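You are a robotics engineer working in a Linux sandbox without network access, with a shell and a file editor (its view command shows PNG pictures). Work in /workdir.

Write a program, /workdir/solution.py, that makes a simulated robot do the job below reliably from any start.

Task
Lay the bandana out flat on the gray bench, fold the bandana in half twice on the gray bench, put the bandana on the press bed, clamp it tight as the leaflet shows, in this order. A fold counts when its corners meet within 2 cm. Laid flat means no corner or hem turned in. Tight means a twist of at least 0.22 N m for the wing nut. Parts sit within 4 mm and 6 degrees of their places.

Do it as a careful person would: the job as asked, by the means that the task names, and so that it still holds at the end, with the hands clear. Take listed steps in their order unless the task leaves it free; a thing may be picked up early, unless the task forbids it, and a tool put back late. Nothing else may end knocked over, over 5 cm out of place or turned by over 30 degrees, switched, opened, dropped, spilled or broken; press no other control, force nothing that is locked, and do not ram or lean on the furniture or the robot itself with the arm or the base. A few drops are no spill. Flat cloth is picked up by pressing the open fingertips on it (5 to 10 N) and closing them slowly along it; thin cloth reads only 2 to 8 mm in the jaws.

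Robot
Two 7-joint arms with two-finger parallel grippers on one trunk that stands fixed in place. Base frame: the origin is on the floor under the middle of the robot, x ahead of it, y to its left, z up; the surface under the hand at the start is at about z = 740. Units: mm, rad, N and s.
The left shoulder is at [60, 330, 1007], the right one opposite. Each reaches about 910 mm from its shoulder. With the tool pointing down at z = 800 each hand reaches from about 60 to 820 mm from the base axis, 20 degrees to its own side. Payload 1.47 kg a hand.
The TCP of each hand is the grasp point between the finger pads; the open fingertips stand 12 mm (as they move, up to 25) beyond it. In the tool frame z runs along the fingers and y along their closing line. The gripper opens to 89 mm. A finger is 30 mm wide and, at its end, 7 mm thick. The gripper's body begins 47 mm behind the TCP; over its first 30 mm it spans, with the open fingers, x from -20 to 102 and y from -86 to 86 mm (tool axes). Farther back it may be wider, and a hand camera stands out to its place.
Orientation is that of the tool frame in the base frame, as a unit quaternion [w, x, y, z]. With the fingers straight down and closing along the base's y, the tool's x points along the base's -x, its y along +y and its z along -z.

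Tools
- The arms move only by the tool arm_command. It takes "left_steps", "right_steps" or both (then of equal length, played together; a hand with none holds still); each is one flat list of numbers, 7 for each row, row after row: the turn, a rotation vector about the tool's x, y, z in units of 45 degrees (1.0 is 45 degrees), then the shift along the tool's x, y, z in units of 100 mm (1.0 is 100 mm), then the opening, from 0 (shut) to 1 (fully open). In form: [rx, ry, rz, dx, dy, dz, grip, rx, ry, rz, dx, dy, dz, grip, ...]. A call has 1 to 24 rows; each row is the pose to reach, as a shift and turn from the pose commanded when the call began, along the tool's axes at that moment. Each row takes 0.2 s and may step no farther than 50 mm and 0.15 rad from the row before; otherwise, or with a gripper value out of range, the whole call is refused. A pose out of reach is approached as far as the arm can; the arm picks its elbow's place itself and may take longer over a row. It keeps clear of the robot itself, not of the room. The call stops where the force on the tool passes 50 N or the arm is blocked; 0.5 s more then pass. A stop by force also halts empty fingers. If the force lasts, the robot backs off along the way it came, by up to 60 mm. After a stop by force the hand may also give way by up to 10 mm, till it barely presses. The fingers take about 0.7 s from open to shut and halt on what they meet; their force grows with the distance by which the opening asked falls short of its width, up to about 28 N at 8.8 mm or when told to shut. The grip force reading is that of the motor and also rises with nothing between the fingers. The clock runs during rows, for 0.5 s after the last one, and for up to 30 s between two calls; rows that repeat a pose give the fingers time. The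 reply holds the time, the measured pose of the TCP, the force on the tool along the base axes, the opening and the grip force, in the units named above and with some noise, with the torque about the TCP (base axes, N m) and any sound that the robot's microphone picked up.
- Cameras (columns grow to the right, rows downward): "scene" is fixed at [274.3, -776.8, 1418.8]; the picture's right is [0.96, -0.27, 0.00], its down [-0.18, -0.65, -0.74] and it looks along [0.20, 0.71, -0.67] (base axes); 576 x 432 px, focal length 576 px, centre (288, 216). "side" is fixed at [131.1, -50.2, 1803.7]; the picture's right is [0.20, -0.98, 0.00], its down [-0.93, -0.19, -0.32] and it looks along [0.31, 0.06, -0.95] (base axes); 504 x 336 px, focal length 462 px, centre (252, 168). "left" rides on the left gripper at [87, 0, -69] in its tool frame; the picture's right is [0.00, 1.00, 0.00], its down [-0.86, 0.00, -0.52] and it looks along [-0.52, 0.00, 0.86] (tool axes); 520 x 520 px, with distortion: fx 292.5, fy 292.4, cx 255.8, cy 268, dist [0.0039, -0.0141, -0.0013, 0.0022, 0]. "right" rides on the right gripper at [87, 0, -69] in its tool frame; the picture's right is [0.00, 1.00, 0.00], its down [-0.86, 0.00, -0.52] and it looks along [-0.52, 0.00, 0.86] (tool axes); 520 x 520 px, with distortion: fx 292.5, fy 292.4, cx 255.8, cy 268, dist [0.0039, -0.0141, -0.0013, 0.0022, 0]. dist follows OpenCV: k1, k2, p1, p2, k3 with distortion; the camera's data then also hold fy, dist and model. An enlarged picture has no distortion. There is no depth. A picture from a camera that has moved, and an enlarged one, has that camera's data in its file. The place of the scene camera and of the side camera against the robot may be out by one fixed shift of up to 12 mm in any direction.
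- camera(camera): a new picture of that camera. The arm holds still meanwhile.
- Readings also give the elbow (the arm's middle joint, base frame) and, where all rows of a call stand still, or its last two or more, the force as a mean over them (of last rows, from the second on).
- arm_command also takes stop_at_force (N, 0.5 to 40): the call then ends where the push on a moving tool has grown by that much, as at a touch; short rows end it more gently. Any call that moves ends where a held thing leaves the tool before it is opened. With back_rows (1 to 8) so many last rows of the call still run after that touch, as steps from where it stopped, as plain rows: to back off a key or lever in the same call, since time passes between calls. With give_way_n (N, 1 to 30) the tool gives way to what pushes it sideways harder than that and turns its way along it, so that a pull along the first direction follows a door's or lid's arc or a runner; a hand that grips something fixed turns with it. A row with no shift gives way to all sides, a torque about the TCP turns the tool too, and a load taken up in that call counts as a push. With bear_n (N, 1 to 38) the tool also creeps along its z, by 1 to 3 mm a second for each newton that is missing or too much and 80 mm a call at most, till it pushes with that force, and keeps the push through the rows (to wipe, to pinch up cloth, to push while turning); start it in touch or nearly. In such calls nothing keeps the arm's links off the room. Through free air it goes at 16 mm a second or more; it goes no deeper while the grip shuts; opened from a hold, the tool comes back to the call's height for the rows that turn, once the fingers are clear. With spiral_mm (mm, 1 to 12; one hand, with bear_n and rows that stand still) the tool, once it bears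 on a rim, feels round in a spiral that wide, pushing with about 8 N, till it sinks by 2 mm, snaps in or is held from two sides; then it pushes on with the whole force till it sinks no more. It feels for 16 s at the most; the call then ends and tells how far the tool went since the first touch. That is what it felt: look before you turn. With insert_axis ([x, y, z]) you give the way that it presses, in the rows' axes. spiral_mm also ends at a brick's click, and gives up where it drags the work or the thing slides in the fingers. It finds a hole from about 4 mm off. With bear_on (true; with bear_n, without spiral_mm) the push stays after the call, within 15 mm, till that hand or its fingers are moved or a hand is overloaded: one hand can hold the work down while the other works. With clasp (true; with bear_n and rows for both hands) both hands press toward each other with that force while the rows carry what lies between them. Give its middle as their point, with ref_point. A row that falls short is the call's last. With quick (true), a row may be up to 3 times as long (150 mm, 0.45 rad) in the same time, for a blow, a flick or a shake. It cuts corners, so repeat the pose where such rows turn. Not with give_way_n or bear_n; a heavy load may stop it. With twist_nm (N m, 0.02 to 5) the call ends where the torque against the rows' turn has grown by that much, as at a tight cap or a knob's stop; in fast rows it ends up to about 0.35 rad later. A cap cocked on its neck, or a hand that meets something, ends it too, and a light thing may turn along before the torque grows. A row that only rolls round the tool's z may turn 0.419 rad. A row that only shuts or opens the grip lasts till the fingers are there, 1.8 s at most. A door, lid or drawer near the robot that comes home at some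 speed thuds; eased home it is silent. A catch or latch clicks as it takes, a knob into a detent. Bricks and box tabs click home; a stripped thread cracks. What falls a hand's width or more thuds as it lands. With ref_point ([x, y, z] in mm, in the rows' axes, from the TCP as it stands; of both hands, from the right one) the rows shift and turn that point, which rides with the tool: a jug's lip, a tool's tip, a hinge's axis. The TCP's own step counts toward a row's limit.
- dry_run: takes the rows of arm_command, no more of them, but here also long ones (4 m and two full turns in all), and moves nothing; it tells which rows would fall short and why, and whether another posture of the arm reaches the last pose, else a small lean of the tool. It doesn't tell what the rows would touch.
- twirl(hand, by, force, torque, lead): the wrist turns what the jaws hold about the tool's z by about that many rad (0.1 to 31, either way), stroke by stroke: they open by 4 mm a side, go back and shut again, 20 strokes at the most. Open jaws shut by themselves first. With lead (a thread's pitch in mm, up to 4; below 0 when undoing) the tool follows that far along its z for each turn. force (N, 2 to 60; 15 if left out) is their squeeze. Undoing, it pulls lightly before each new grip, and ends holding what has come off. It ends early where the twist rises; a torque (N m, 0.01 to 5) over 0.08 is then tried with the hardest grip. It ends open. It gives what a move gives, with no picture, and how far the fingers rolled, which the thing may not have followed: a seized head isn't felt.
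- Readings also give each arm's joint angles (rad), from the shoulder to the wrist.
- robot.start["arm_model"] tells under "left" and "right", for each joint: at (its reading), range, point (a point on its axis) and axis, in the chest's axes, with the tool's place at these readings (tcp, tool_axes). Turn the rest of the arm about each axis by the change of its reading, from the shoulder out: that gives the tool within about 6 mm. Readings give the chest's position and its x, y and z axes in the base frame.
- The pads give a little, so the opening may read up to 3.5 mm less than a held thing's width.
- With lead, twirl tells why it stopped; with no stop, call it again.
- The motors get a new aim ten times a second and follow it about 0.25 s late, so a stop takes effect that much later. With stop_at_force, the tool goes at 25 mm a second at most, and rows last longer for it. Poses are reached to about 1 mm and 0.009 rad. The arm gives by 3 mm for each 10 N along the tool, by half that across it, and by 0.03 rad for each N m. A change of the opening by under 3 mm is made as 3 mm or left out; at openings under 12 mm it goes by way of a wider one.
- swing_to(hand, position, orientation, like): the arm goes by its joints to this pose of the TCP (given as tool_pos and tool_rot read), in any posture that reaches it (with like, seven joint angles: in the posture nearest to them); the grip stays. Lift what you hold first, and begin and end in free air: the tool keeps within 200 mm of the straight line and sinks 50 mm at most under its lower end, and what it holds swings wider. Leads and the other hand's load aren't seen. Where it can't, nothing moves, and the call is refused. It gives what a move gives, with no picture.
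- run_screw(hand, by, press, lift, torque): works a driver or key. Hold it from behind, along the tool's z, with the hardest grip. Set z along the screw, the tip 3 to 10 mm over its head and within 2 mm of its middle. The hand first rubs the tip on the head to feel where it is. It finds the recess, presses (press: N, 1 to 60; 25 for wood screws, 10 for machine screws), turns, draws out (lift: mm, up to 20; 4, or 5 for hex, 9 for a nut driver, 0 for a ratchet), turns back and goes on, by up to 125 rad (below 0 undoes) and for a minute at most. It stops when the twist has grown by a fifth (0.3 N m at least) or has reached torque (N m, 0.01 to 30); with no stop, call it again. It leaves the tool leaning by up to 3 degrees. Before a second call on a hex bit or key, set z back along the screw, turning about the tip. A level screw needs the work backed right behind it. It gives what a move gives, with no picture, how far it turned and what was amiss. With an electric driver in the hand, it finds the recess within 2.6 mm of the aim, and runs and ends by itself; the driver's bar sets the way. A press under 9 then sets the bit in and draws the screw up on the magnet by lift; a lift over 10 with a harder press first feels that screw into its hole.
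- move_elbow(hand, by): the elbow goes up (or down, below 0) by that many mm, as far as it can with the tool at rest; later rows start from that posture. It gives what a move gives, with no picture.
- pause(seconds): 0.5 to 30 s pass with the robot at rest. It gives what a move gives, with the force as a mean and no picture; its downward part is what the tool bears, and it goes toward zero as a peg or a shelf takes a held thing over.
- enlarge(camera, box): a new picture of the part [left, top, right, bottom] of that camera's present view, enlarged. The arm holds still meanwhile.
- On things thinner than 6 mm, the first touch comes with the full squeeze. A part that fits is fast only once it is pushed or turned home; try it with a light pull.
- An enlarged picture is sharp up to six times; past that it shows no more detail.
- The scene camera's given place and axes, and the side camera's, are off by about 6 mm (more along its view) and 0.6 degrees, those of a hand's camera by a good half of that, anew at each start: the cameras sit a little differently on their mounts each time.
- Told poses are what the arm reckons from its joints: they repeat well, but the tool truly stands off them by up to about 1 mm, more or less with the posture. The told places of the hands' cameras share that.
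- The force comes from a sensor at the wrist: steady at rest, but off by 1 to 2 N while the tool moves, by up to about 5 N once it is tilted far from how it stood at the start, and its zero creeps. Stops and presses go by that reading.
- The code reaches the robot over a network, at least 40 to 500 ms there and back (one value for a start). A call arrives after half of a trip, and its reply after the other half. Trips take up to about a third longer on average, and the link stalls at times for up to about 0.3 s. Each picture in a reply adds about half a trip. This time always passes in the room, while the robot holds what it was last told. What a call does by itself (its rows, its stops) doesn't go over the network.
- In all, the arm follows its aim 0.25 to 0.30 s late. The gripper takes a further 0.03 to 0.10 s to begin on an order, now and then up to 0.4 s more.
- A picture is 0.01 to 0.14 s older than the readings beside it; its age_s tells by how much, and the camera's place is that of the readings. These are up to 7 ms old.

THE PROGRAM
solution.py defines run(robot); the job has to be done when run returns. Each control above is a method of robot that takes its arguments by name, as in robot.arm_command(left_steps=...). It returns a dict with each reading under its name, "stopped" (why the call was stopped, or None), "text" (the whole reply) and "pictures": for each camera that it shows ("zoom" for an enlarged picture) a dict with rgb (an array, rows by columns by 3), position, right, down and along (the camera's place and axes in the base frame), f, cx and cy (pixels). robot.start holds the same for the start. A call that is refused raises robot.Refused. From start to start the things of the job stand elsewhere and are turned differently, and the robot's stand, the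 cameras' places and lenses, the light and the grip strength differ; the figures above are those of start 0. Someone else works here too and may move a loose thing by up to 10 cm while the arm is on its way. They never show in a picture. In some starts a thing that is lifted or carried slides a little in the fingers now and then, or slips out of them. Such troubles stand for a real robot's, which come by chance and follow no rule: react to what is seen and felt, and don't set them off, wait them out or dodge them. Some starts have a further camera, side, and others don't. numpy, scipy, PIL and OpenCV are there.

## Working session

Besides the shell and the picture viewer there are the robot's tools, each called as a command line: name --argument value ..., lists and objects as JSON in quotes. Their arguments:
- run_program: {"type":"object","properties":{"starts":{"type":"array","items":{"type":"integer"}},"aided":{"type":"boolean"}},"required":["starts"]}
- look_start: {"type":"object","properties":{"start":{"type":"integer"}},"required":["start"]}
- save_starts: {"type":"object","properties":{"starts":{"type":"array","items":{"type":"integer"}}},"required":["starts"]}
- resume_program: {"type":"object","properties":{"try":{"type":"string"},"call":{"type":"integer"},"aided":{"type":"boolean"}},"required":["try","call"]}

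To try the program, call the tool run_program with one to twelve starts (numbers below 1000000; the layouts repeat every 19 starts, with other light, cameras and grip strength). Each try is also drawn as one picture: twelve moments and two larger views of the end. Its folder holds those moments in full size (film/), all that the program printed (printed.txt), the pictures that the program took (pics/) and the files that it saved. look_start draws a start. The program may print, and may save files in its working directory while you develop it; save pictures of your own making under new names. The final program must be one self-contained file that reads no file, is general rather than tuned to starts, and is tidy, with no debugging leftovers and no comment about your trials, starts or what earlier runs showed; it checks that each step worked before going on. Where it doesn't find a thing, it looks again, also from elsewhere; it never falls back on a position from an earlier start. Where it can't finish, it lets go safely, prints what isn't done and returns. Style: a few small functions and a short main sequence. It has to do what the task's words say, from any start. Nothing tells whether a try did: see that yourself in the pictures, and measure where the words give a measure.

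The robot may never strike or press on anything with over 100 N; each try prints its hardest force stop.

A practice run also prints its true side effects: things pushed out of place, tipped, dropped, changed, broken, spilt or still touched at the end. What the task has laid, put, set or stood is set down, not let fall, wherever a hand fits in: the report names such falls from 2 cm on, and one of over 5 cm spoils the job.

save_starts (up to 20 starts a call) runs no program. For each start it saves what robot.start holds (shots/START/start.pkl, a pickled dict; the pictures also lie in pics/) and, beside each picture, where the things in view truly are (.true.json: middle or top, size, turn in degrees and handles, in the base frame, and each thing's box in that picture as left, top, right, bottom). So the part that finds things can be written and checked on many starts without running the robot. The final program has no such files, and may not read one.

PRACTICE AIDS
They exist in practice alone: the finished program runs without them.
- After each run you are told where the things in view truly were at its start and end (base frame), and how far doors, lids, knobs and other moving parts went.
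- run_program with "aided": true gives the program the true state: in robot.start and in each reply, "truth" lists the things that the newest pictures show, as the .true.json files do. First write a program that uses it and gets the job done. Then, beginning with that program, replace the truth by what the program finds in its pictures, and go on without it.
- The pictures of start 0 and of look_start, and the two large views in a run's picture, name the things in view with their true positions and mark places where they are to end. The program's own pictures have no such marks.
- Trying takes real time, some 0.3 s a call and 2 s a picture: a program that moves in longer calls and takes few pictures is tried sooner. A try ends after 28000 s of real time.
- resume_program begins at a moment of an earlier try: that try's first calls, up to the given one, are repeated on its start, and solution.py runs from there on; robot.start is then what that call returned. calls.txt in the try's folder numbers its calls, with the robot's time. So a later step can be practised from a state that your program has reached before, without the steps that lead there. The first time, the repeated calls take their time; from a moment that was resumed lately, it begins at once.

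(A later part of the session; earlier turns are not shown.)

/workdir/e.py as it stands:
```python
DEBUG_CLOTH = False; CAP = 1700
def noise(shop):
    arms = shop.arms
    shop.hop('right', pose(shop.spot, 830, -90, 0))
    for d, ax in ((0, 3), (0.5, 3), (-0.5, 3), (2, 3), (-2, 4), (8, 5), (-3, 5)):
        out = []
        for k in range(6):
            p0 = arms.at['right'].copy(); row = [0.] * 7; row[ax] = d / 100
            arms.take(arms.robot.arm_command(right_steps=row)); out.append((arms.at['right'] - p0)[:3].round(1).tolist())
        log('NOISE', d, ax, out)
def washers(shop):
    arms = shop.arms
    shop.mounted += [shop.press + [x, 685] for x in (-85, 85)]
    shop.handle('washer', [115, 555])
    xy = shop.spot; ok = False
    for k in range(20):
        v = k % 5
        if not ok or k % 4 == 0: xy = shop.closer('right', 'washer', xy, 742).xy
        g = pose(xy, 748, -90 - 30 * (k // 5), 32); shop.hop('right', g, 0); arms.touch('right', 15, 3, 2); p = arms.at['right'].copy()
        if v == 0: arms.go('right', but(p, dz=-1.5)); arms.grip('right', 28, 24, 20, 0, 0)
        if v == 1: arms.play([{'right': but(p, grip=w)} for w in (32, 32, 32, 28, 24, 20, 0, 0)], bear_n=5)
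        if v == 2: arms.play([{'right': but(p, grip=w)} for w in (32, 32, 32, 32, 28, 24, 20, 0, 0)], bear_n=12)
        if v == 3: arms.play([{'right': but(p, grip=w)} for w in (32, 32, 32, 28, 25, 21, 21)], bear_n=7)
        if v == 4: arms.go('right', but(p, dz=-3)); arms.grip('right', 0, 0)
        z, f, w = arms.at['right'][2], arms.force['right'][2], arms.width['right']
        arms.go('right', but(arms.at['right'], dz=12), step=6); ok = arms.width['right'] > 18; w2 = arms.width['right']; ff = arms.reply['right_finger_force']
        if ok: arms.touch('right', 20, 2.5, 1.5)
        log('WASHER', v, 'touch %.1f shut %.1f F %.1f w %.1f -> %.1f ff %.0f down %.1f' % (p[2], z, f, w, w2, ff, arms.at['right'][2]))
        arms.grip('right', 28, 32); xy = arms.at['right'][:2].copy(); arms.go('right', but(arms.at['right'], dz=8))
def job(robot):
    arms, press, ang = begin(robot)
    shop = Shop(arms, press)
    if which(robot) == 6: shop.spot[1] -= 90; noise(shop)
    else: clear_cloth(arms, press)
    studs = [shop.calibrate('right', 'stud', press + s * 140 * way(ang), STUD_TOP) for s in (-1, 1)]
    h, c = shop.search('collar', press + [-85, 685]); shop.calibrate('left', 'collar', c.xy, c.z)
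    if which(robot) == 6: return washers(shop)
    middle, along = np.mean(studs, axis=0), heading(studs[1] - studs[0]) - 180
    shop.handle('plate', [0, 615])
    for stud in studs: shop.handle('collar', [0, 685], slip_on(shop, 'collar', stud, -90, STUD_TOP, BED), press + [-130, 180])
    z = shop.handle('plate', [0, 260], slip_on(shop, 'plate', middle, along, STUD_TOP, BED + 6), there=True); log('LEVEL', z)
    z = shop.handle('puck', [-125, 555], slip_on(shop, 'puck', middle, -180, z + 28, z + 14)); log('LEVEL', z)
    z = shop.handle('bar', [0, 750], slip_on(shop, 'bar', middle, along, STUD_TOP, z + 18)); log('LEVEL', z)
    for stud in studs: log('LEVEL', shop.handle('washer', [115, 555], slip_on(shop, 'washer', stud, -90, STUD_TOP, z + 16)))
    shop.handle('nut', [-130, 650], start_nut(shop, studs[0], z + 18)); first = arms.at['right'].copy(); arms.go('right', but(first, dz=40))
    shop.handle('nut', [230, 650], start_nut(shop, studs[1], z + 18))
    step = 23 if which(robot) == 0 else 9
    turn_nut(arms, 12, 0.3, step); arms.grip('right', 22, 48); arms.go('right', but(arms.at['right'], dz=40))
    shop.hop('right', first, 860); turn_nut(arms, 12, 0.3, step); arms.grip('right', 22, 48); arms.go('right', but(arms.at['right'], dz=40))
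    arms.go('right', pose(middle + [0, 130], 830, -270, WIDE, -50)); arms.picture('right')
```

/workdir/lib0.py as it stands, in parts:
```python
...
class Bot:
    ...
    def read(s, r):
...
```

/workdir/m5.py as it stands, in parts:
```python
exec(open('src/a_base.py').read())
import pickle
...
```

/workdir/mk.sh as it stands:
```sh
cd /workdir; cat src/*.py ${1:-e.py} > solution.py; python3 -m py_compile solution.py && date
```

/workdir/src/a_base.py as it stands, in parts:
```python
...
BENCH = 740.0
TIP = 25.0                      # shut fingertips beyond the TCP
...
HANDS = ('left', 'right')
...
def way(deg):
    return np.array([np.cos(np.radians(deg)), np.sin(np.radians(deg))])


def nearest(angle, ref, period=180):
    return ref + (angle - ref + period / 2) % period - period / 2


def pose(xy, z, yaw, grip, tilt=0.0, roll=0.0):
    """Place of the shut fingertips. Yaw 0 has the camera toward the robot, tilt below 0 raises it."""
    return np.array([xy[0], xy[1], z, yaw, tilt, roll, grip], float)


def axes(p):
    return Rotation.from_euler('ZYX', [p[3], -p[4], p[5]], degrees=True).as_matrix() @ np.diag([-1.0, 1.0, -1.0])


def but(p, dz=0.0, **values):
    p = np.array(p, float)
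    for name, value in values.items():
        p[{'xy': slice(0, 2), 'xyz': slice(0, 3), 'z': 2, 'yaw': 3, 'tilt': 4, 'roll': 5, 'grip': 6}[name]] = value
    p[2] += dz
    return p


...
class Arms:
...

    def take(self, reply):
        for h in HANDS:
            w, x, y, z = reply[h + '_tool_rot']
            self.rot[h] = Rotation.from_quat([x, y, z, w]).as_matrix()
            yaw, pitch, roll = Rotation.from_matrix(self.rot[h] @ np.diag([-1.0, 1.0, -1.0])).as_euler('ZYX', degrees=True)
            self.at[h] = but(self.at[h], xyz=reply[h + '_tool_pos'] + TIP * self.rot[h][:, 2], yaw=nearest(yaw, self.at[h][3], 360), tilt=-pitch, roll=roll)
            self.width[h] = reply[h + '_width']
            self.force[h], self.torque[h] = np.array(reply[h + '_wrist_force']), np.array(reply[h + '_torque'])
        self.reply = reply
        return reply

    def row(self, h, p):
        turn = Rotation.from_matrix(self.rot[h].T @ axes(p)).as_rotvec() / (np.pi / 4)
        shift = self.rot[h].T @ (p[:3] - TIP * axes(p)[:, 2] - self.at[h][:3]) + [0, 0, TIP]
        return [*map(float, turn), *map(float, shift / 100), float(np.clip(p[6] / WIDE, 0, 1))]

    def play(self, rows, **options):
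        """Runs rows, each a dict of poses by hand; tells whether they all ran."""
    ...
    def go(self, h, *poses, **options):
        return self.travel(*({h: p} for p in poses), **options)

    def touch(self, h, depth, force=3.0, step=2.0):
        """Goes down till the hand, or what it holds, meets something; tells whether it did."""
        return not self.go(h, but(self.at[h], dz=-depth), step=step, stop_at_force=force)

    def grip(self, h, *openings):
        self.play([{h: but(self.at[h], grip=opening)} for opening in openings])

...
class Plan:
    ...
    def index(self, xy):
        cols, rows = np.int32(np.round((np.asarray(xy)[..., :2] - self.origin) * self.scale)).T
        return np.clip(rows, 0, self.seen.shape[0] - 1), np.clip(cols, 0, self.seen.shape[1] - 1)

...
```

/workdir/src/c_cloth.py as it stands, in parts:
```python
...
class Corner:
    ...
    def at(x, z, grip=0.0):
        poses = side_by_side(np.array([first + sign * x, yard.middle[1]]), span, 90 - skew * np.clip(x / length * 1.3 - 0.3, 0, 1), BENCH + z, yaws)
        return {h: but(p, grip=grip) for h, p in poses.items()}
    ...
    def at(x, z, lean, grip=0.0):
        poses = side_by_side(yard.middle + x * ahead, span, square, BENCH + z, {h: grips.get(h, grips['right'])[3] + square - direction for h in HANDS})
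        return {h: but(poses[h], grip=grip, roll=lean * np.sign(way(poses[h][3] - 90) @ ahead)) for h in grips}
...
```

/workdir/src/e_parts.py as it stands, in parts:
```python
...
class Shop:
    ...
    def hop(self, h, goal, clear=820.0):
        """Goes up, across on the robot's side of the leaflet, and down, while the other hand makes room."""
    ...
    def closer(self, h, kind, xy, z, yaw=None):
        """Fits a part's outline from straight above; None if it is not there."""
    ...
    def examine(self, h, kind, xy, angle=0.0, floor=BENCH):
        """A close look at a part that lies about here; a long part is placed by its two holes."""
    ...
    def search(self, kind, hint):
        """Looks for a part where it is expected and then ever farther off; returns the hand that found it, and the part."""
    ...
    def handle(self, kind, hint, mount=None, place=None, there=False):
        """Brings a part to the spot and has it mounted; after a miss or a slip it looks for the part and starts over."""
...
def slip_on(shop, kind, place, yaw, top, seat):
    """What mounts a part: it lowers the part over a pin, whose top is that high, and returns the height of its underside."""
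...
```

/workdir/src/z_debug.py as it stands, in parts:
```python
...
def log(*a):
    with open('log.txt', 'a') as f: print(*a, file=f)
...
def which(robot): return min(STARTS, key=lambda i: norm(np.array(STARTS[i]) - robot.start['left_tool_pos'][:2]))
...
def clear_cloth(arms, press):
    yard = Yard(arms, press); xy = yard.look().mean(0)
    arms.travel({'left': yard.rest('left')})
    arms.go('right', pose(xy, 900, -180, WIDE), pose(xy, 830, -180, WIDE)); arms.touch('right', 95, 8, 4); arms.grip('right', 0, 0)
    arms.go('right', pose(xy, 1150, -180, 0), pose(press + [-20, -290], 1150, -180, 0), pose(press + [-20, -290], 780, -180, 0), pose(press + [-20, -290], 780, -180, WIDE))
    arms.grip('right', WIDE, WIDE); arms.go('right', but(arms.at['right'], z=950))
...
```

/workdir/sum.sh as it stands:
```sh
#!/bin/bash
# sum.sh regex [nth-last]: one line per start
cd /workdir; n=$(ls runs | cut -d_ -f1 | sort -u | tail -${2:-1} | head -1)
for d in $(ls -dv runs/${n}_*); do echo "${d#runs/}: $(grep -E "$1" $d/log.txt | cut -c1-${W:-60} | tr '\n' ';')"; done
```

run_program --starts '[0,6,12,3]' --aided true

```text
start 0: the program ran to its end; ended at 207 s after 84 calls; force stops 0; side effects: none; picture: runs/029_start0/film.png
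truly, at the start (base frame, mm): bandana middle [508.0, 29.0, 767.0], its own corners [[420.0, 99.0, 741.0], [506.0, 31.0, 741.0], [565.0, -64.0, 741.0], [513.0, 75.0, 779.0]], 17% lying open; gray bench top [618.0, -10.0, 740.0], turned -90.0 degrees; press bed top [433.0, -335.0, 756.0], turned -90.0 degrees; diamond resist plate middle [438.0, 283.0, 770.0], turned -85.0 degrees; pressure puck middle [319.0, 211.0, 757.0], turned -85.0 degrees; clamp bar middle [425.0, 417.0, 762.0], turned -85.0 degrees; stop collar middle [347.0, 345.0, 757.0], turned -85.0 degrees; steel washer middle [528.0, 230.0, 757.0], turned -85.0 degrees; stop collar middle [516.0, 360.0, 757.0], turned -85.0 degrees; steel washer middle [587.0, 236.0, 757.0], turned -85.0 degrees; wing nut middle [244.0, 289.0, 748.0], turned 0.0 degrees; wing nut middle [663.0, 260.0, 748.0], turned 60.0 degrees; press parts board middle [434.0, 317.0, 750.0], turned -85.0 degrees; shibori press middle [433.0, -335.0, 782.0], turned -90.0 degrees; press leaflet middle [770.0, -76.0, 873.0], turned -75.0 degrees
truly, at the end (base frame, mm): bandana middle [404.0, -620.0, 763.0], its own corners [[322.0, -553.0, 741.0], [414.0, -637.0, 741.0], [487.0, -652.0, 741.0], [406.0, -590.0, 782.0]], 18% lying open; gray bench top [618.0, -10.0, 740.0], turned -90.0 degrees; press bed top [433.0, -335.0, 756.0], turned -90.0 degrees; diamond resist plate middle [401.0, -70.0, 754.0], turned -90.0 degrees; pressure puck middle [319.0, 211.0, 757.0], turned -85.0 degrees; clamp bar middle [425.0, 417.0, 762.0], turned -85.0 degrees; stop collar middle [347.0, 345.0, 757.0], turned -85.0 degrees; steel washer middle [528.0, 230.0, 757.0], turned -85.0 degrees; stop collar middle [300.0, -151.0, 743.0], turned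 -93.0 degrees; steel washer middle [587.0, 236.0, 757.0], turned -85.0 degrees; wing nut middle [244.0, 289.0, 748.0], turned 0.0 degrees; wing nut middle [663.0, 260.0, 748.0], turned 60.0 degrees; shibori press middle [433.0, -335.0, 782.0], turned -90.0 degrees
exception, see log

start 6: the program ran to its end; ended at 378 s after 249 calls; force stops 3, the hardest at 50 N; side effects: none; picture: runs/029_start6/film.png
truly, at the start (base frame, mm): bandana middle [450.0, 114.0, 761.0], its own corners [[373.0, 186.0, 741.0], [436.0, 114.0, 741.0], [547.0, 51.0, 741.0], [422.0, 130.0, 776.0]], 18% lying open; gray bench top [618.0, 90.0, 740.0], turned -90.0 degrees; press bed top [433.0, -235.0, 756.0], turned -90.0 degrees; diamond resist plate middle [417.0, 398.0, 770.0], turned -93.0 degrees; pressure puck middle [290.0, 344.0, 757.0], turned -93.0 degrees; clamp bar middle [424.0, 533.0, 762.0], turned -93.0 degrees; stop collar middle [336.0, 472.0, 757.0], turned -93.0 degrees; steel washer middle [499.0, 334.0, 757.0], turned -93.0 degrees; stop collar middle [505.0, 464.0, 757.0], turned -93.0 degrees; steel washer middle [559.0, 332.0, 757.0], turned -93.0 degrees; wing nut middle [241.0, 370.0, 756.0], turned 150.0 degrees; wing nut middle [649.0, 342.0, 748.0], turned -70.0 degrees; press parts board middle [419.0, 433.0, 750.0], turned -93.0 degrees; shibori press middle [433.0, -235.0, 782.0], turned -90.0 degrees
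truly, at the end (base frame, mm): bandana middle [451.0, 104.0, 759.0], its own corners [[356.0, 165.0, 741.0], [436.0, 114.0, 740.0], [552.0, 52.0, 741.0], [425.0, 98.0, 795.0]], 20% lying open; gray bench top [618.0, 90.0, 740.0], turned -90.0 degrees; press bed top [433.0, -235.0, 756.0], turned -90.0 degrees; diamond resist plate middle [417.0, 398.0, 770.0], turned -93.0 degrees; pressure puck middle [290.0, 344.0, 757.0], turned -93.0 degrees; clamp bar middle [424.0, 533.0, 762.0], turned -93.0 degrees; stop collar middle [336.0, 472.0, 757.0], turned -93.0 degrees; steel washer middle [499.0, 334.0, 757.0], turned -93.0 degrees; stop collar middle [505.0, 464.0, 757.0], turned -93.0 degrees; steel washer middle [399.0, -55.0, 741.0], turned -105.0 degrees; wing nut middle [243.0, 369.0, 756.0], turned 150.0 degrees; wing nut middle [649.0, 342.0, 748.0], turned -70.0 degrees; press parts board middle [419.0, 433.0, 750.0], turned -93.0 degrees; shibori press middle [433.0, -235.0, 782.0], turned -90.0 degrees; press leaflet middle [767.0, 12.0, 873.0], turned -104.0 degrees

start 12: the program ran to its end; ended at 176 s after 73 calls; force stops 0; side effects: none; picture: runs/029_start12/film.png
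truly, at the start (base frame, mm): bandana middle [568.0, 127.0, 766.0], its own corners [[481.0, 193.0, 751.0], [558.0, 133.0, 741.0], [645.0, 76.0, 741.0], [562.0, 153.0, 799.0]], 14% lying open; gray bench top [718.0, 140.0, 740.0], turned -90.0 degrees; press bed top [533.0, -185.0, 756.0], turned -90.0 degrees; diamond resist plate middle [560.0, 468.0, 770.0], turned 89.0 degrees; pressure puck middle [537.0, 344.0, 755.0], turned -99.0 degrees; clamp bar middle [530.0, 580.0, 762.0], turned -96.0 degrees; stop collar middle [438.0, 525.0, 757.0], turned -96.0 degrees; steel washer middle [593.0, 377.0, 757.0], turned -96.0 degrees; stop collar middle [607.0, 506.0, 757.0], turned -96.0 degrees; steel washer middle [652.0, 370.0, 757.0], turned -96.0 degrees; wing nut middle [356.0, 488.0, 756.0], turned 75.0 degrees; wing nut middle [828.0, 383.0, 748.0], turned 114.0 degrees; press parts board middle [519.0, 480.0, 750.0], turned -96.0 degrees; shibori press middle [533.0, -185.0, 782.0], turned -90.0 degrees
truly, at the end (base frame, mm): bandana middle [510.0, -475.0, 764.0], its own corners [[439.0, -409.0, 745.0], [508.0, -457.0, 741.0], [596.0, -502.0, 741.0], [490.0, -524.0, 806.0]], 15% lying open; gray bench top [718.0, 140.0, 740.0], turned -90.0 degrees; press bed top [533.0, -185.0, 756.0], turned -90.0 degrees; diamond resist plate middle [471.0, 75.0, 754.0], turned 90.0 degrees; pressure puck middle [537.0, 344.0, 755.0], turned -99.0 degrees; clamp bar middle [530.0, 580.0, 762.0], turned -96.0 degrees; stop collar middle [438.0, 525.0, 757.0], turned -96.0 degrees; steel washer middle [593.0, 377.0, 757.0], turned -96.0 degrees; stop collar middle [405.0, -5.0, 743.0], turned -105.0 degrees; steel washer middle [652.0, 370.0, 757.0], turned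 -96.0 degrees; wing nut middle [357.0, 490.0, 756.0], turned 75.0 degrees; wing nut middle [828.0, 383.0, 748.0], turned 114.0 degrees; shibori press middle [533.0, -185.0, 782.0], turned -90.0 degrees
exception, see log

start 3: the program ran to its end; ended at 150 s after 62 calls; force stops 0; side effects: none; picture: runs/029_start3/film.png
truly, at the start (base frame, mm): bandana middle [487.0, 83.0, 767.0], its own corners [[382.0, 121.0, 741.0], [480.0, 81.0, 741.0], [556.0, 15.0, 741.0], [483.0, 125.0, 792.0]], 16% lying open; gray bench top [668.0, 40.0, 740.0], turned -90.0 degrees; press bed top [483.0, -285.0, 756.0], turned -90.0 degrees; diamond resist plate middle [483.0, 330.0, 770.0], turned -90.0 degrees; pressure puck middle [358.0, 270.0, 757.0], turned -90.0 degrees; clamp bar middle [515.0, 496.0, 757.0], turned 103.0 degrees; stop collar middle [398.0, 400.0, 757.0], turned -90.0 degrees; steel washer middle [568.0, 270.0, 757.0], turned -90.0 degrees; stop collar middle [568.0, 400.0, 757.0], turned -90.0 degrees; steel washer middle [628.0, 270.0, 757.0], turned -90.0 degrees; wing nut middle [308.0, 307.0, 756.0], turned 86.0 degrees; wing nut middle [765.0, 291.0, 748.0], turned 41.0 degrees; shibori press middle [483.0, -285.0, 782.0], turned -90.0 degrees; press parts board middle [483.0, 365.0, 750.0], turned -90.0 degrees; press leaflet middle [792.0, -1.0, 873.0], turned -82.0 degrees
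truly, at the end (base frame, mm): bandana middle [463.0, -573.0, 768.0], its own corners [[354.0, -573.0, 741.0], [473.0, -562.0, 752.0], [522.0, -636.0, 741.0], [453.0, -542.0, 799.0]], 14% lying open; gray bench top [668.0, 40.0, 740.0], turned -90.0 degrees; press bed top [483.0, -285.0, 756.0], turned -90.0 degrees; diamond resist plate middle [454.0, -26.0, 754.0], turned -89.0 degrees; pressure puck middle [358.0, 270.0, 757.0], turned -90.0 degrees; clamp bar middle [515.0, 496.0, 757.0], turned 103.0 degrees; stop collar middle [398.0, 400.0, 757.0], turned -90.0 degrees; steel washer middle [568.0, 270.0, 757.0], turned -90.0 degrees; stop collar middle [352.0, -106.0, 743.0], turned -75.0 degrees; steel washer middle [628.0, 270.0, 757.0], turned -90.0 degrees; wing nut middle [308.0, 309.0, 756.0], turned 86.0 degrees; wing nut middle [765.0, 291.0, 748.0], turned 41.0 degrees; shibori press middle [483.0, -285.0, 782.0], turned -90.0 degrees; press leaflet middle [792.0, -1.0, 873.0], turned -82.0 degrees
exception, see log
```

```bash
cd /workdir && W=200 ./sum.sh 'NOISE|WASHER|Trace|Error' | tr ';' '\n'
```

```text
029_start0: Traceback (most recent call last):
ValueError: operands could not be broadcast together with shapes (2,) (0,) 

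029_start3: Traceback (most recent call last):
ValueError: operands could not be broadcast together with shapes (2,) (0,) 

029_start6: NOISE 0 3 [[0.2, -0.5, 0.0], [0.1, 0.0, 0.0], [0.0, 0.0, 0.0], [0.0, 0.0, 0.0], [0.0, 0.1, 0.0], [0.0, -0.1, 0.0]]
NOISE 0.5 3 [[-0.9, 1.3, 0.1], [0.1, -0.2, 0.0], [0.5, 1.6, 0.1], [-0.1, -0.2, -0.1], [0.1, 0.0, 0.0], [-0.6, 1.3, 0.0]]
NOISE -0.5 3 [[0.1, -0.1, 0.0], [0.5, -1.4, -0.2], [-0.1, 0.1, 0.0], [0.5, -0.9, 0.1], [-0.8, -0.5, 0.0], [0.5, -0.9, 0.1]]
NOISE 2 3 [[0.0, 2.4, 0.0], [-0.3, 2.1, 0.0], [0.7, 1.8, -0.2], [0.1, 2.1, 0.1], [-1.3, 1.8, -0.1], [0.7, 1.6, 0.0]]
NOISE -2 4 [[-1.4, 0.5, -0.1], [-2.3, 0.1, 0.0], [-2.6, 0.1, 0.1], [-1.5, 0.2, -0.2], [-2.4, 0.0, 0.0], [-2.3, 0.0, 0.1]]
NOISE 8 5 [[0.6, 0.4, -7.5], [-0.3, -0.3, -8.0], [0.0, -0.3, -8.9], [0.3, 0.0, -7.1], [-0.2, 0.1, -8.3], [0.1, 0.4, -7.7]]
NOISE -3 5 [[-0.1, -0.2, 2.5], [-0.2, -0.2, 3.3], [-0.2, 0.1, 2.8], [0.3, -0.1, 3.5], [0.7, 0.4, 3.2], [-0.3, -0.3, 2.0]]
WASHER 0 touch 739.7 shut 739.9 F 5.4 w 23.4 -> 0.0 ff 19 down 749.8
WASHER 1 touch 739.6 shut 740.0 F 5.4 w 23.4 -> 12.2 ff 0 down 749.3
WASHER 2 touch 739.9 shut 740.0 F 11.9 w 23.1 -> 0.0 ff 17 down 741.7
WASHER 3 touch 739.6 shut 742.0 F 1.1 w 20.6 -> 20.6 ff 0 down 742.0
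WASHER 4 touch 739.6 shut 741.4 F 0.2 w 0.0 -> 0.0 ff 19 down 745.6
WASHER 0 touch 739.7 shut 740.8 F 6.7 w 0.0 -> 0.0 ff 19 down 749.6
WASHER 1 touch 739.7 shut 741.4 F 5.2 w 0.0 -> 0.0 ff 19 down 751.4
WASHER 2 touch 739.4 shut 740.1 F 13.1 w 22.8 -> 0.0 ff 17 down 745.6
WASHER 3 touch 739.7 shut 741.7 F 1.6 w 20.6 -> 20.6 ff 0 down 741.7
WASHER 4 touch 739.5 shut 741.2 F 1.5 w 0.0 -> 0.0 ff 18 down 752.5
WASHER 0 touch 739.9 shut 741.0 F 1.7 w 0.0 -> 0.0 ff 19 down 752.9
WASHER 1 touch 739.7 shut 741.0 F 5.6 w 0.0 -> 0.0 ff 19 down 751.2
WASHER 2 touch 739.6 shut 740.1 F 12.6 w 22.8 -> 0.0 ff 17 down 746.1
WASHER 3 touch 739.6 shut 740.2 F 6.7 w 22.8 -> 20.3 ff 0 down 742.0
WASHER 4 touch 739.4 shut 741.3 F 0.2 w 0.0 -> 0.0 ff 18 down 753.1
WASHER 0 touch 739.8 shut 739.9 F 4.5 w 23.1 -> 23.1 ff 22 down 740.0
WASHER 1 touch 739.7 shut 740.0 F 4.6 w 22.8 -> 22.8 ff 22 down 740.1
WASHER 2 touch 739.5 shut 740.0 F 11.9 w 22.8 -> 22.8 ff 22 down 740.1
WASHER 3 touch 739.8 shut 740.0 F 7.3 w 23.1 -> 22.8 ff 18 down 739.8
WASHER 4 touch 739.6 shut 739.9 F 6.2 w 22.8 -> 22.8 ff 23 down 740.2

029_start12: Traceback (most recent call last):
ValueError: operands could not be broadcast together with shapes (2,) (0,) 
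```

```bash
cd /workdir && grep -n -B9 'WASHER' runs/029_start6/log.txt | cut -c1-230 | sed -n '1,50p;140,175p'; tail -12 runs/029_start0/log.txt | cut -c1-200
```

```text
107-83 arm_c 124.8 210s  l[396.8, 410.1, 925.3] F[0.3, 0.5, 0.2] T0.01 w40.2 q[-0.5 -0. ] r[405.4, -155.8, 925.0] F[-0.3, 0.2, 0.1] T0.01 w39.9 q[-0.1 -1.1] 
108-84 arm_c 126.0 213s  l[395.3, 410.7, 925.2] F[0.1, 0.3, 0.0] T0.01 w40.2 q[-0.5 -0.1] r[405.1, -156.5, 833.4] F[-0.2, -0.1, 0.1] T0.0 w39.9 q[-0.1 -1.1] 
109-85 pic r
110-CLOSER right washer 0.95 [403.2 -70.8] off 2.5 0 0 1.0
111-86 arm_c 128.0 216s  r[402.7, -69.8, 773.1] F[0.0, 0.3, -0.1] T0.01 w31.8 q[-0.  -0.9] 
112-87 arm_c 129.9 219s {'stop_at_force': 3} r[402.6, -70.7, 764.7] F[-0.2, 0.0, 0.7] T0.01 w31.8 q[-0.  -0.9] stopped in row 7 (right hand): the force on the tool changed by as much as was asked; the commanded pose now lies on th
113-88 arm_c 130.7 219s  r[402.7, -70.7, 764.6] F[-0.5, -0.3, 2.6] T0.01 w31.8 q[-0.  -0.9] 
114-89 arm_c 132.7 223s  r[403.3, -69.8, 764.9] F[-1.8, -0.9, 5.4] T-0.03 w23.4 q[-0.  -0.9] 
115-90 arm_c 133.5 226s  r[402.6, -70.2, 774.8] F[-0.5, 0.1, -0.2] T0.0 w0.0 q[-0.  -0.9] stopped in row 2 (right hand): the held thing left the tool; the commanded pose is now the measured one
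116:WASHER 0 touch 739.7 shut 739.9 F 5.4 w 23.4 -> 0.0 ff 19 down 749.8
117-91 arm_c 135.1 229s  r[402.4, -70.3, 774.6] F[-0.3, 0.1, -0.3] T0.0 w31.8 q[-0.  -0.9] 
118-92 arm_c 135.9 230s  r[402.4, -70.4, 783.1] F[-0.3, 0.1, -0.1] T0.0 w31.8 q[-0.  -0.9] 
119-93 arm_c 137.7 232s  r[402.2, -157.2, 832.1] F[0.1, 0.3, 0.1] T0.0 w39.9 q[-0.1 -1.1] 
120-94 pic r
121-CLOSER right washer 0.94 [405.7 -70.1] off 3.3 0 0 1.0
122-95 arm_c 139.7 236s  r[406.3, -69.4, 773.6] F[-0.3, 0.1, 0.1] T0.0 w31.8 q[-0.  -0.9] 
123-96 arm_c 141.7 238s {'stop_at_force': 3} r[406.7, -69.9, 764.6] F[0.1, 0.2, 0.5] T0.0 w31.8 q[-0.  -0.9] stopped in row 7 (right hand): the force on the tool changed by as much as was asked; the commanded pose now lies on the 
124-97 arm_c 144.5 243s {'bear_n': 5} r[406.4, -69.6, 765.0] F[-2.0, 0.8, 5.4] T-0.02 w23.4 q[ 0.  -0.9] 
125-98 arm_c 145.3 245s  r[406.4, -70.1, 774.3] F[-0.2, 0.0, 0.0] T0.0 w12.2 q[ 0.  -0.9] stopped in row 2 (right hand): the held thing left the tool; the commanded pose is now the measured one
126:WASHER 1 touch 739.6 shut 740.0 F 5.4 w 23.4 -> 12.2 ff 0 down 749.3
127-99 arm_c 146.9 247s  r[406.1, -70.3, 773.9] F[0.0, 0.3, 0.1] T0.0 w31.5 q[ 0.  -0.9] 
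128-100 arm_c 147.7 248s  r[405.9, -70.6, 782.5] F[0.0, 0.2, -0.4] T0.0 w31.5 q[ 0.  -0.9] 
129-101 arm_c 149.4 251s  r[406.7, -157.2, 833.4] F[-0.2, 0.3, -0.3] T0.0 w39.5 q[-0.1 -1.1] 
130-102 pic r
131-CLOSER right washer 0.94 [408.5 -69.4] off 2.5 0 0 1.0
132-103 arm_c 151.5 256s  r[408.1, -69.1, 772.8] F[-0.3, 0.4, 0.3] T0.0 w31.5 q[ 0.  -0.9] 
133-104 arm_c 153.2 258s {'stop_at_force': 3} r[408.6, -68.9, 764.9] F[-0.3, 0.2, 0.2] T0.0 w31.5 q[ 0.  -0.9] stopped in row 6 (right hand): the force on the tool changed by as much as was asked; the commanded pose now lies on th
134-105 arm_c 156.2 263s {'bear_n': 12} r[410.4, -68.3, 765.0] F[-2.0, -2.2, 11.9] T0.0 w23.1 q[ 0.  -0.9] 
135-106 arm_c 157.4 266s  r[408.8, -68.9, 766.7] F[0.0, 0.4, 0.1] T0.0 w0.0 q[ 0.  -0.9] stopped in row 2 (right hand): the held thing left the tool; the commanded pose is now the measured one
136:WASHER 2 touch 739.9 shut 740.0 F 11.9 w 23.1 -> 0.0 ff 17 down 741.7
--
138-108 arm_c 159.7 269s  r[408.1, -69.5, 774.8] F[-0.8, -0.3, -0.3] T-0.01 w31.8 q[ 0.  -0.9] 
139-109 arm_c 161.5 270s  r[408.5, -155.8, 833.4] F[-0.3, 0.3, -0.1] T0.0 w39.9 q[-0.  -1.1] 
140-110 pic r
141-CLOSER right washer 0.95 [406.4 -68.9] off 2.2 0 0 1.0
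142-111 arm_c 163.5 273s  r[406.6, -68.5, 772.6] F[-0.2, 0.4, -0.3] T0.0 w31.8 q[ 0.1 -0.9] 
143-112 arm_c 165.4 275s {'stop_at_force': 3} r[407.0, -68.7, 764.6] F[0.0, 0.5, 0.5] T0.0 w31.8 q[ 0.1 -0.9] stopped in row 7 (right hand): the force on the tool changed by as much as was asked; the commanded pose now lies on the
144-113 arm_c 168.0 281s {'bear_n': 7} r[408.1, -67.3, 767.0] F[-0.3, -0.1, 1.1] T0.0 w20.6 q[ 0.1 -0.9] stopped in row 7 (right hand): the held thing left the tool; the commanded pose is now the measured one
145-114 arm_c 169.0 283s  r[408.5, -67.6, 778.9] F[-0.4, 0.0, -0.2] T0.0 w20.6 q[ 0.1 -0.9] 
146-115 arm_c 171.6 287s {'stop_at_force': 2.5} r[408.7, -67.3, 767.0] F[0.0, 0.4, 0.5] T0.01 w20.6 q[ 0.1 -0.9] stopped in row 10 (right hand): the force on the tool changed by as much as was asked; the commanded pose now lies on
147:WASHER 3 touch 739.6 shut 742.0 F 1.1 w 20.6 -> 20.6 ff 0 down 742.0
--
149-117 arm_c 173.6 290s  r[408.1, -67.5, 775.4] F[-0.4, 0.5, 0.1] T0.01 w31.8 q[ 0.1 -0.9] 
150-118 arm_c 175.4 292s  r[408.2, -154.7, 832.6] F[-0.2, 0.3, -0.1] T0.0 w39.9 q[ 0.  -1.1] 
151-119 pic r
152-CLOSER right washer 0.95 [403.3 -68.8] off 5.5 0 0 1.0
153-120 arm_c 177.4 296s  r[403.9, -68.5, 772.6] F[-0.1, 0.4, 0.0] T0.01 w31.8 q[ 0.1 -0.9] 
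154-121 arm_c 179.3 298s {'stop_at_force': 3} r[404.0, -68.7, 764.6] F[-0.5, 0.0, 0.5] T0.01 w31.8 q[ 0.1 -0.9] stopped in row 6 (right hand): the force on the tool changed by as much as was asked; the commanded pose now lies on t
155-122 arm_c 180.0 299s  r[404.3, -68.7, 764.5] F[-1.9, -1.8, 6.6] T0.0 w32.5 q[ 0.1 -0.9] 
156-123 arm_c 181.0 301s  r[404.4, -68.2, 766.4] F[0.1, 0.4, 0.2] T0.01 w0.0 q[ 0.1 -0.9] stops so far: 1, the hardest at 50 N | stopped in row 1 (right hand): the force on the tool passed its limit at 50 N (the readings are from 
246-196 arm_c 294.6 479s {'stop_at_force': 3} r[402.1, -61.4, 764.6] F[-0.2, 0.3, 0.4] T0.0 w31.8 q[0.2 0.2] stops so far: 2, the hardest at 50 N | stopped in row 7 (right hand): the force on the tool changed by as much as was ask
247-197 arm_c 297.2 483s {'bear_n': 7} r[403.0, -60.8, 765.2] F[-0.8, -0.8, 6.7] T0.03 w22.8 q[0.2 0.2] stops so far: 2, the hardest at 50 N
248-198 arm_c 298.0 484s  r[402.0, -61.6, 773.2] F[0.2, 0.1, 0.1] T-0.01 w20.3 q[0.2 0.2] stops so far: 2, the hardest at 50 N | stopped in row 2 (right hand): the held thing left the tool; the commanded pose is now the measured o
249-199 arm_c 299.9 486s {'stop_at_force': 2.5} r[402.1, -61.4, 767.0] F[-0.1, 0.0, 0.1] T0.01 w20.3 q[0.2 0.2] stops so far: 2, the hardest at 50 N | stopped in row 7 (right hand): the force on the tool changed by as much as was 
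250:WASHER 3 touch 739.6 shut 740.2 F 6.7 w 22.8 -> 20.3 ff 0 down 742.0
251-200 arm_c 301.1 488s  r[402.0, -61.4, 767.0] F[-0.1, 0.1, 0.1] T0.01 w32.5 q[0.2 0.2] stops so far: 2, the hardest at 50 N
252-201 arm_c 301.9 489s  r[402.0, -61.5, 774.4] F[0.2, 0.0, 0.0] T0.01 w32.5 q[0.2 0.2] stops so far: 2, the hardest at 50 N
253-202 arm_c 302.9 491s  r[401.9, -61.0, 773.8] F[-0.1, 0.2, -0.1] T0.01 w32.5 q[0.2 0.2] stops so far: 2, the hardest at 50 N
254-203 arm_c 304.8 493s {'stop_at_force': 3} r[402.3, -61.2, 764.4] F[-0.2, 0.5, 0.6] T0.0 w32.5 q[0.2 0.2] stops so far: 2, the hardest at 50 N | stopped in row 7 (right hand): the force on the tool changed by as much as was ask
255-204 arm_c 305.6 494s  r[402.3, -61.1, 764.3] F[-2.3, -1.3, 7.3] T0.0 w32.5 q[0.2 0.2] stops so far: 2, the hardest at 50 N
256-205 arm_c 307.2 497s  r[404.1, -61.5, 766.3] F[-0.1, 0.5, 0.2] T0.01 w0.0 q[0.2 0.2] stops so far: 3, the hardest at 50 N | stopped in row 2 (right hand): the force on the tool passed its limit at 50 N (the readings are from a
257-206 arm_c 308.2 498s  r[404.1, -61.6, 778.1] F[0.1, 0.3, -0.2] T0.0 w0.0 q[0.2 0.2] stops so far: 3, the hardest at 50 N
258:WASHER 4 touch 739.4 shut 741.3 F 0.2 w 0.0 -> 0.0 ff 18 down 753.1
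--
261-209 arm_c 313.6 504s  r[403.7, -149.2, 832.9] F[-0.1, 0.1, 0.0] T0.0 w39.9 q[ 0.2 -1.1] stops so far: 3, the hardest at 50 N
262-210 pic r
263-CLOSER right washer 0.95 [401.8 -56.3] off 5.8 0 0 1.0
264-211 arm_c 317.6 510s  r[402.0, -54.8, 773.1] F[0.0, 0.7, 0.1] T0.0 w31.8 q[0.3 0.8] stops so far: 3, the hardest at 50 N
265-212 arm_c 319.6 513s {'stop_at_force': 3} r[402.4, -55.3, 764.8] F[-0.3, 0.2, 0.7] T0.0 w31.8 q[0.2 0.8] stops so far: 3, the hardest at 50 N | stopped in row 7 (right hand): the force on the tool changed by as much as was ask
266-213 arm_c 320.4 515s  r[402.5, -55.2, 764.7] F[-0.9, -0.3, 2.7] T0.02 w31.8 q[0.2 0.8] stops so far: 3, the hardest at 50 N
267-214 arm_c 322.3 517s  r[403.1, -54.6, 764.9] F[0.3, -0.3, 4.5] T0.02 w23.1 q[0.2 0.8] stops so far: 3, the hardest at 50 N
268-215 arm_c 323.3 519s  r[402.2, -55.1, 775.7] F[-0.2, 0.2, 0.2] T-0.01 w23.1 q[0.3 0.8] stops so far: 3, the hardest at 50 N
269-216 arm_c 325.7 524s {'stop_at_force': 2.5} r[402.2, -55.4, 765.0] F[0.1, 0.1, 0.5] T0.01 w23.1 q[0.2 0.8] stops so far: 3, the hardest at 50 N | stopped in row 9 (right hand): the force on the tool changed by as much as was a
270:WASHER 0 touch 739.8 shut 739.9 F 4.5 w 23.1 -> 23.1 ff 22 down 740.0
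--
272-218 arm_c 327.7 527s  r[402.3, -55.5, 773.1] F[-0.4, 0.3, 0.0] T0.0 w31.8 q[0.3 0.8] stops so far: 3, the hardest at 50 N
273-219 arm_c 331.5 531s  r[401.9, -142.5, 833.2] F[-0.1, 0.4, 0.1] T0.01 w39.9 q[ 0.2 -1.1] stops so far: 3, the hardest at 50 N
274-220 pic r
275-CLOSER right washer 0.95 [401.2 -56. ] off 1.2 0 0 1.0
276-221 arm_c 335.4 539s  r[400.9, -55.3, 773.3] F[-0.2, 0.3, 0.3] T0.0 w31.8 q[0.3 0.8] stops so far: 3, the hardest at 50 N
277-222 arm_c 337.2 541s {'stop_at_force': 3} r[400.9, -55.3, 764.7] F[-0.2, 0.2, 0.1] T0.01 w31.8 q[0.3 0.8] stops so far: 3, the hardest at 50 N | stopped in row 6 (right hand): the force on the tool changed by as much as was as
278-223 arm_c 340.2 546s {'bear_n': 5} r[402.5, -55.9, 765.0] F[0.6, -1.4, 4.6] T0.01 w22.8 q[0.3 0.8] stops so far: 3, the hardest at 50 N
279-224 arm_c 341.2 548s  r[400.9, -55.7, 774.5] F[-0.3, 0.1, -0.1] T-0.01 w22.8 q[0.3 0.8] stops so far: 3, the hardest at 50 N
280-225 arm_c 343.6 550s {'stop_at_force': 2.5} r[401.0, -56.0, 765.1] F[0.2, 0.3, 0.1] T0.01 w22.8 q[0.3 0.8] stops so far: 3, the hardest at 50 N | stopped in row 9 (right hand): the force on the tool changed by as much as was a
281:WASHER 1 touch 739.7 shut 740.0 F 4.6 w 22.8 -> 22.8 ff 22 down 740.1
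282-226 arm_c 344.9 552s  r[401.0, -56.1, 765.0] F[0.3, 0.2, 0.0] T0.0 w31.8 q[0.3 0.8] stops so far: 3, the hardest at 50 N
Traceback (most recent call last):
  File "solution.py", line 1044, in run
    try: job(Spy(robot))
         ~~~^^^^^^^^^^^^
  File "solution.py", line 1111, in job
    for stud in studs: shop.handle('collar', [0, 685], slip_on(shop, 'collar', stud, -90, STUD_TOP, BED), press + [-130, 180])
                       ~~~~~~~~~~~^^^^^^^^^^^^^^^^^^^^^^^^^^^^^^^^^^^^^^^^^^^^^^^^^^^^^^^^^^^^^^^^^^^^^^^^^^^^^^^^^^^^^^^^^^^^
  File "solution.py", line 916, in handle
    part = self.examine('right', kind, place + [0, 10] * (kind == 'nut'), floor=BENCH + 3 * (kind == 'nut')) if kind != 'nut' else self.examine('right', kind, place, floor=BENCH + 3)
                                       ~~~~~~^~~~~~~~~~~~~~~~~~~~~~~~~~~
ValueError: operands could not be broadcast together with shapes (2,) (0,) 
```

```bash
cd /workdir && ls runs/029_start6 | head -30; ls runs/029_start6/film; grep -c . runs/029_start6/calls.txt; sed -n 85,92p runs/029_start6/calls.txt | cut -c1-400; grep -m3 'now lies on' runs/029_start6/printed.txt runs/029_start6/calls.txt | cut -c1-600
```

```text
calls.txt
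film
film.png
log.txt
p004.pkl
p004.png
p051.pkl
p051.png
p054.pkl
p054.png
p057.pkl
p057.png
p060.pkl
p060.png
p062.pkl
p062.png
p063.pkl
p063.png
p065.pkl
p065.png
p067.pkl
p067.png
p070.pkl
p070.png
p072.pkl
p072.png
p073.pkl
p073.png
p075.pkl
p075.png
00_0s.png
01_25s.png
02_41s.png
03_68s.png
04_94s.png
05_115s.png
06_148s.png
07_175s.png
08_219s.png
09_272s.png
10_320s.png
11_378s.png
249
85 126.0 s enlarge
86 128.0 s arm_command
87 129.9 s arm_command
88 130.7 s arm_command
89 132.7 s arm_command
90 133.5 s arm_command
91 135.1 s arm_command
92 135.9 s arm_command
```

View /workdir/start0/pics/000_right.png

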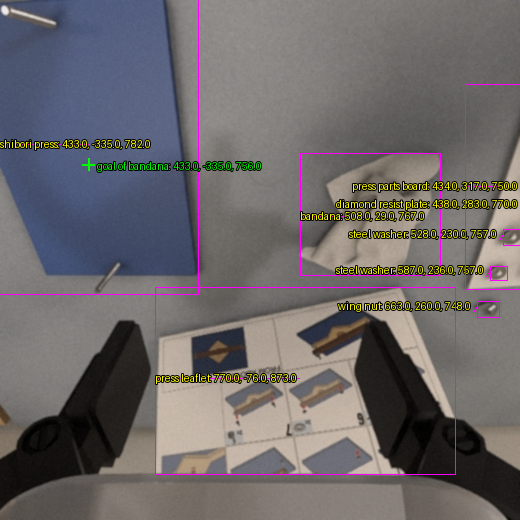

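```bash
cd /workdir && python3 - <<'E'
import re
s=open('src/a_base.py').read()
old=s[s.index("    def take(self, reply):"):s.index("    def row(self, h, p):")]
new='''    def take(self, reply):
        """Notes a reply. Rows count from the pose commanded, so a reading close to it corrects it only in part."""
        for h in HANDS:
            w, x, y, z = reply[h + '_tool_rot']
            rot = Rotation.from_quat([x, y, z, w]).as_matrix()
            yaw, pitch, roll = Rotation.from_matrix(rot @ np.diag([-1.0, 1.0, -1.0])).as_euler('ZYX', degrees=True)
            told = but(self.at[h], xyz=reply[h + '_tool_pos'] + TIP * rot[:, 2], yaw=nearest(yaw, self.at[h][3], 360), tilt=-pitch, roll=roll)
            close = abs(told - self.at[h]).max() < 1.6 and not reply.get('stopped')
            self.at[h] = but(told + 0.7 * close * (self.at[h] - told), z=told[2])
            self.rot[h], self.width[h] = axes(self.at[h]), reply[h + '_width']
            self.force[h], self.torque[h] = np.array(reply[h + '_wrist_force']), np.array(reply[h + '_torque'])
        self.reply = reply
        return reply

'''
s=s.replace(old,new); open('src/a_base.py','w').write(s)
s=open('src/e_parts.py').read()
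s=s.replace("part = self.examine('right', kind, place + [0, 10] * (kind == 'nut'), floor=BENCH + 3 * (kind == 'nut')) if kind != 'nut' else self.examine('right', kind, place, floor=BENCH + 3)","part = self.examine('right', kind, place, floor=BENCH + 3 * (kind == 'nut'))")
open('src/e_parts.py','w').write(s)
s=open('e.py').read()
old=s[s.index("def noise"):s.index("def job")]
new='''def washers(shop):
    arms = shop.arms
    shop.mounted += [shop.press + [x, 685] for x in (-85, 85)]
    shop.handle('washer', [115, 555])
    xy = shop.spot
    for h, yaw in (('right', -90), ('right', -135), ('right', -180), ('left', 180), ('left', 225), ('left', 270)):
        for pitch in (0, -20, -5, -10):
            m = shop.closer(h, 'washer', xy, 742)
            xy = (m or shop.search('washer', xy)[1]).xy
            g = pose(xy - 10 * way(yaw) * (pitch < 0), 752, yaw, 32, pitch); shop.hop(h, g, 0); arms.touch(h, 18, 3, 2); p = arms.at[h].copy()
            arms.play([{h: but(p, grip=32)}] * 4, bear_n=7); t0 = arms.rot[h].T @ arms.torque[h]; z0 = arms.at[h][2]
            arms.play([{h: but(arms.at[h], grip=w)} for w in (28, 24, 20, 0, 0)], bear_n=7)
            q, f, w = arms.at[h].copy(), arms.force[h][2], arms.width[h]; t1 = arms.rot[h].T @ arms.torque[h]
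            arms.go(h, but(arms.at[h], dz=12), step=6); ok = arms.width[h] > 21.5; w2 = arms.width[h]
            if ok: arms.go(h, but(arms.at[h], dz=30), but(arms.at[h], dz=-5)); arms.touch(h, 20, 2.5, 1.5)
            log('WASHER', h[0], yaw, pitch, 'OK' if ok else '--', 'touch %.1f %.1f shut %.1f F %.1f w %.1f -> %.1f %.1f' % (p[2], z0, q[2], f, w, w2, arms.width[h]), q[4:6], t0[:2].round(2).tolist(), t1[:2].round(2).tolist())
            arms.grip(h, 28, 32); arms.go(h, but(arms.at[h], dz=8))
'''
s=s.replace(old,new)
s=s.replace("""    if which(robot) == 6: shop.spot[1] -= 90; noise(shop)
    else: clear_cloth(arms, press)
""","    clear_cloth(arms, press)\n").replace("if which(robot) == 6: return","if which(robot) in (6, 9, 15, 1): return").replace("slip_on(shop, 'washer', stud, -90,","slip_on(shop, 'washer', stud, -180,")
open('e.py','w').write(s)
E
./mk.sh
```

```text
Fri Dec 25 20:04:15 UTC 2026
```

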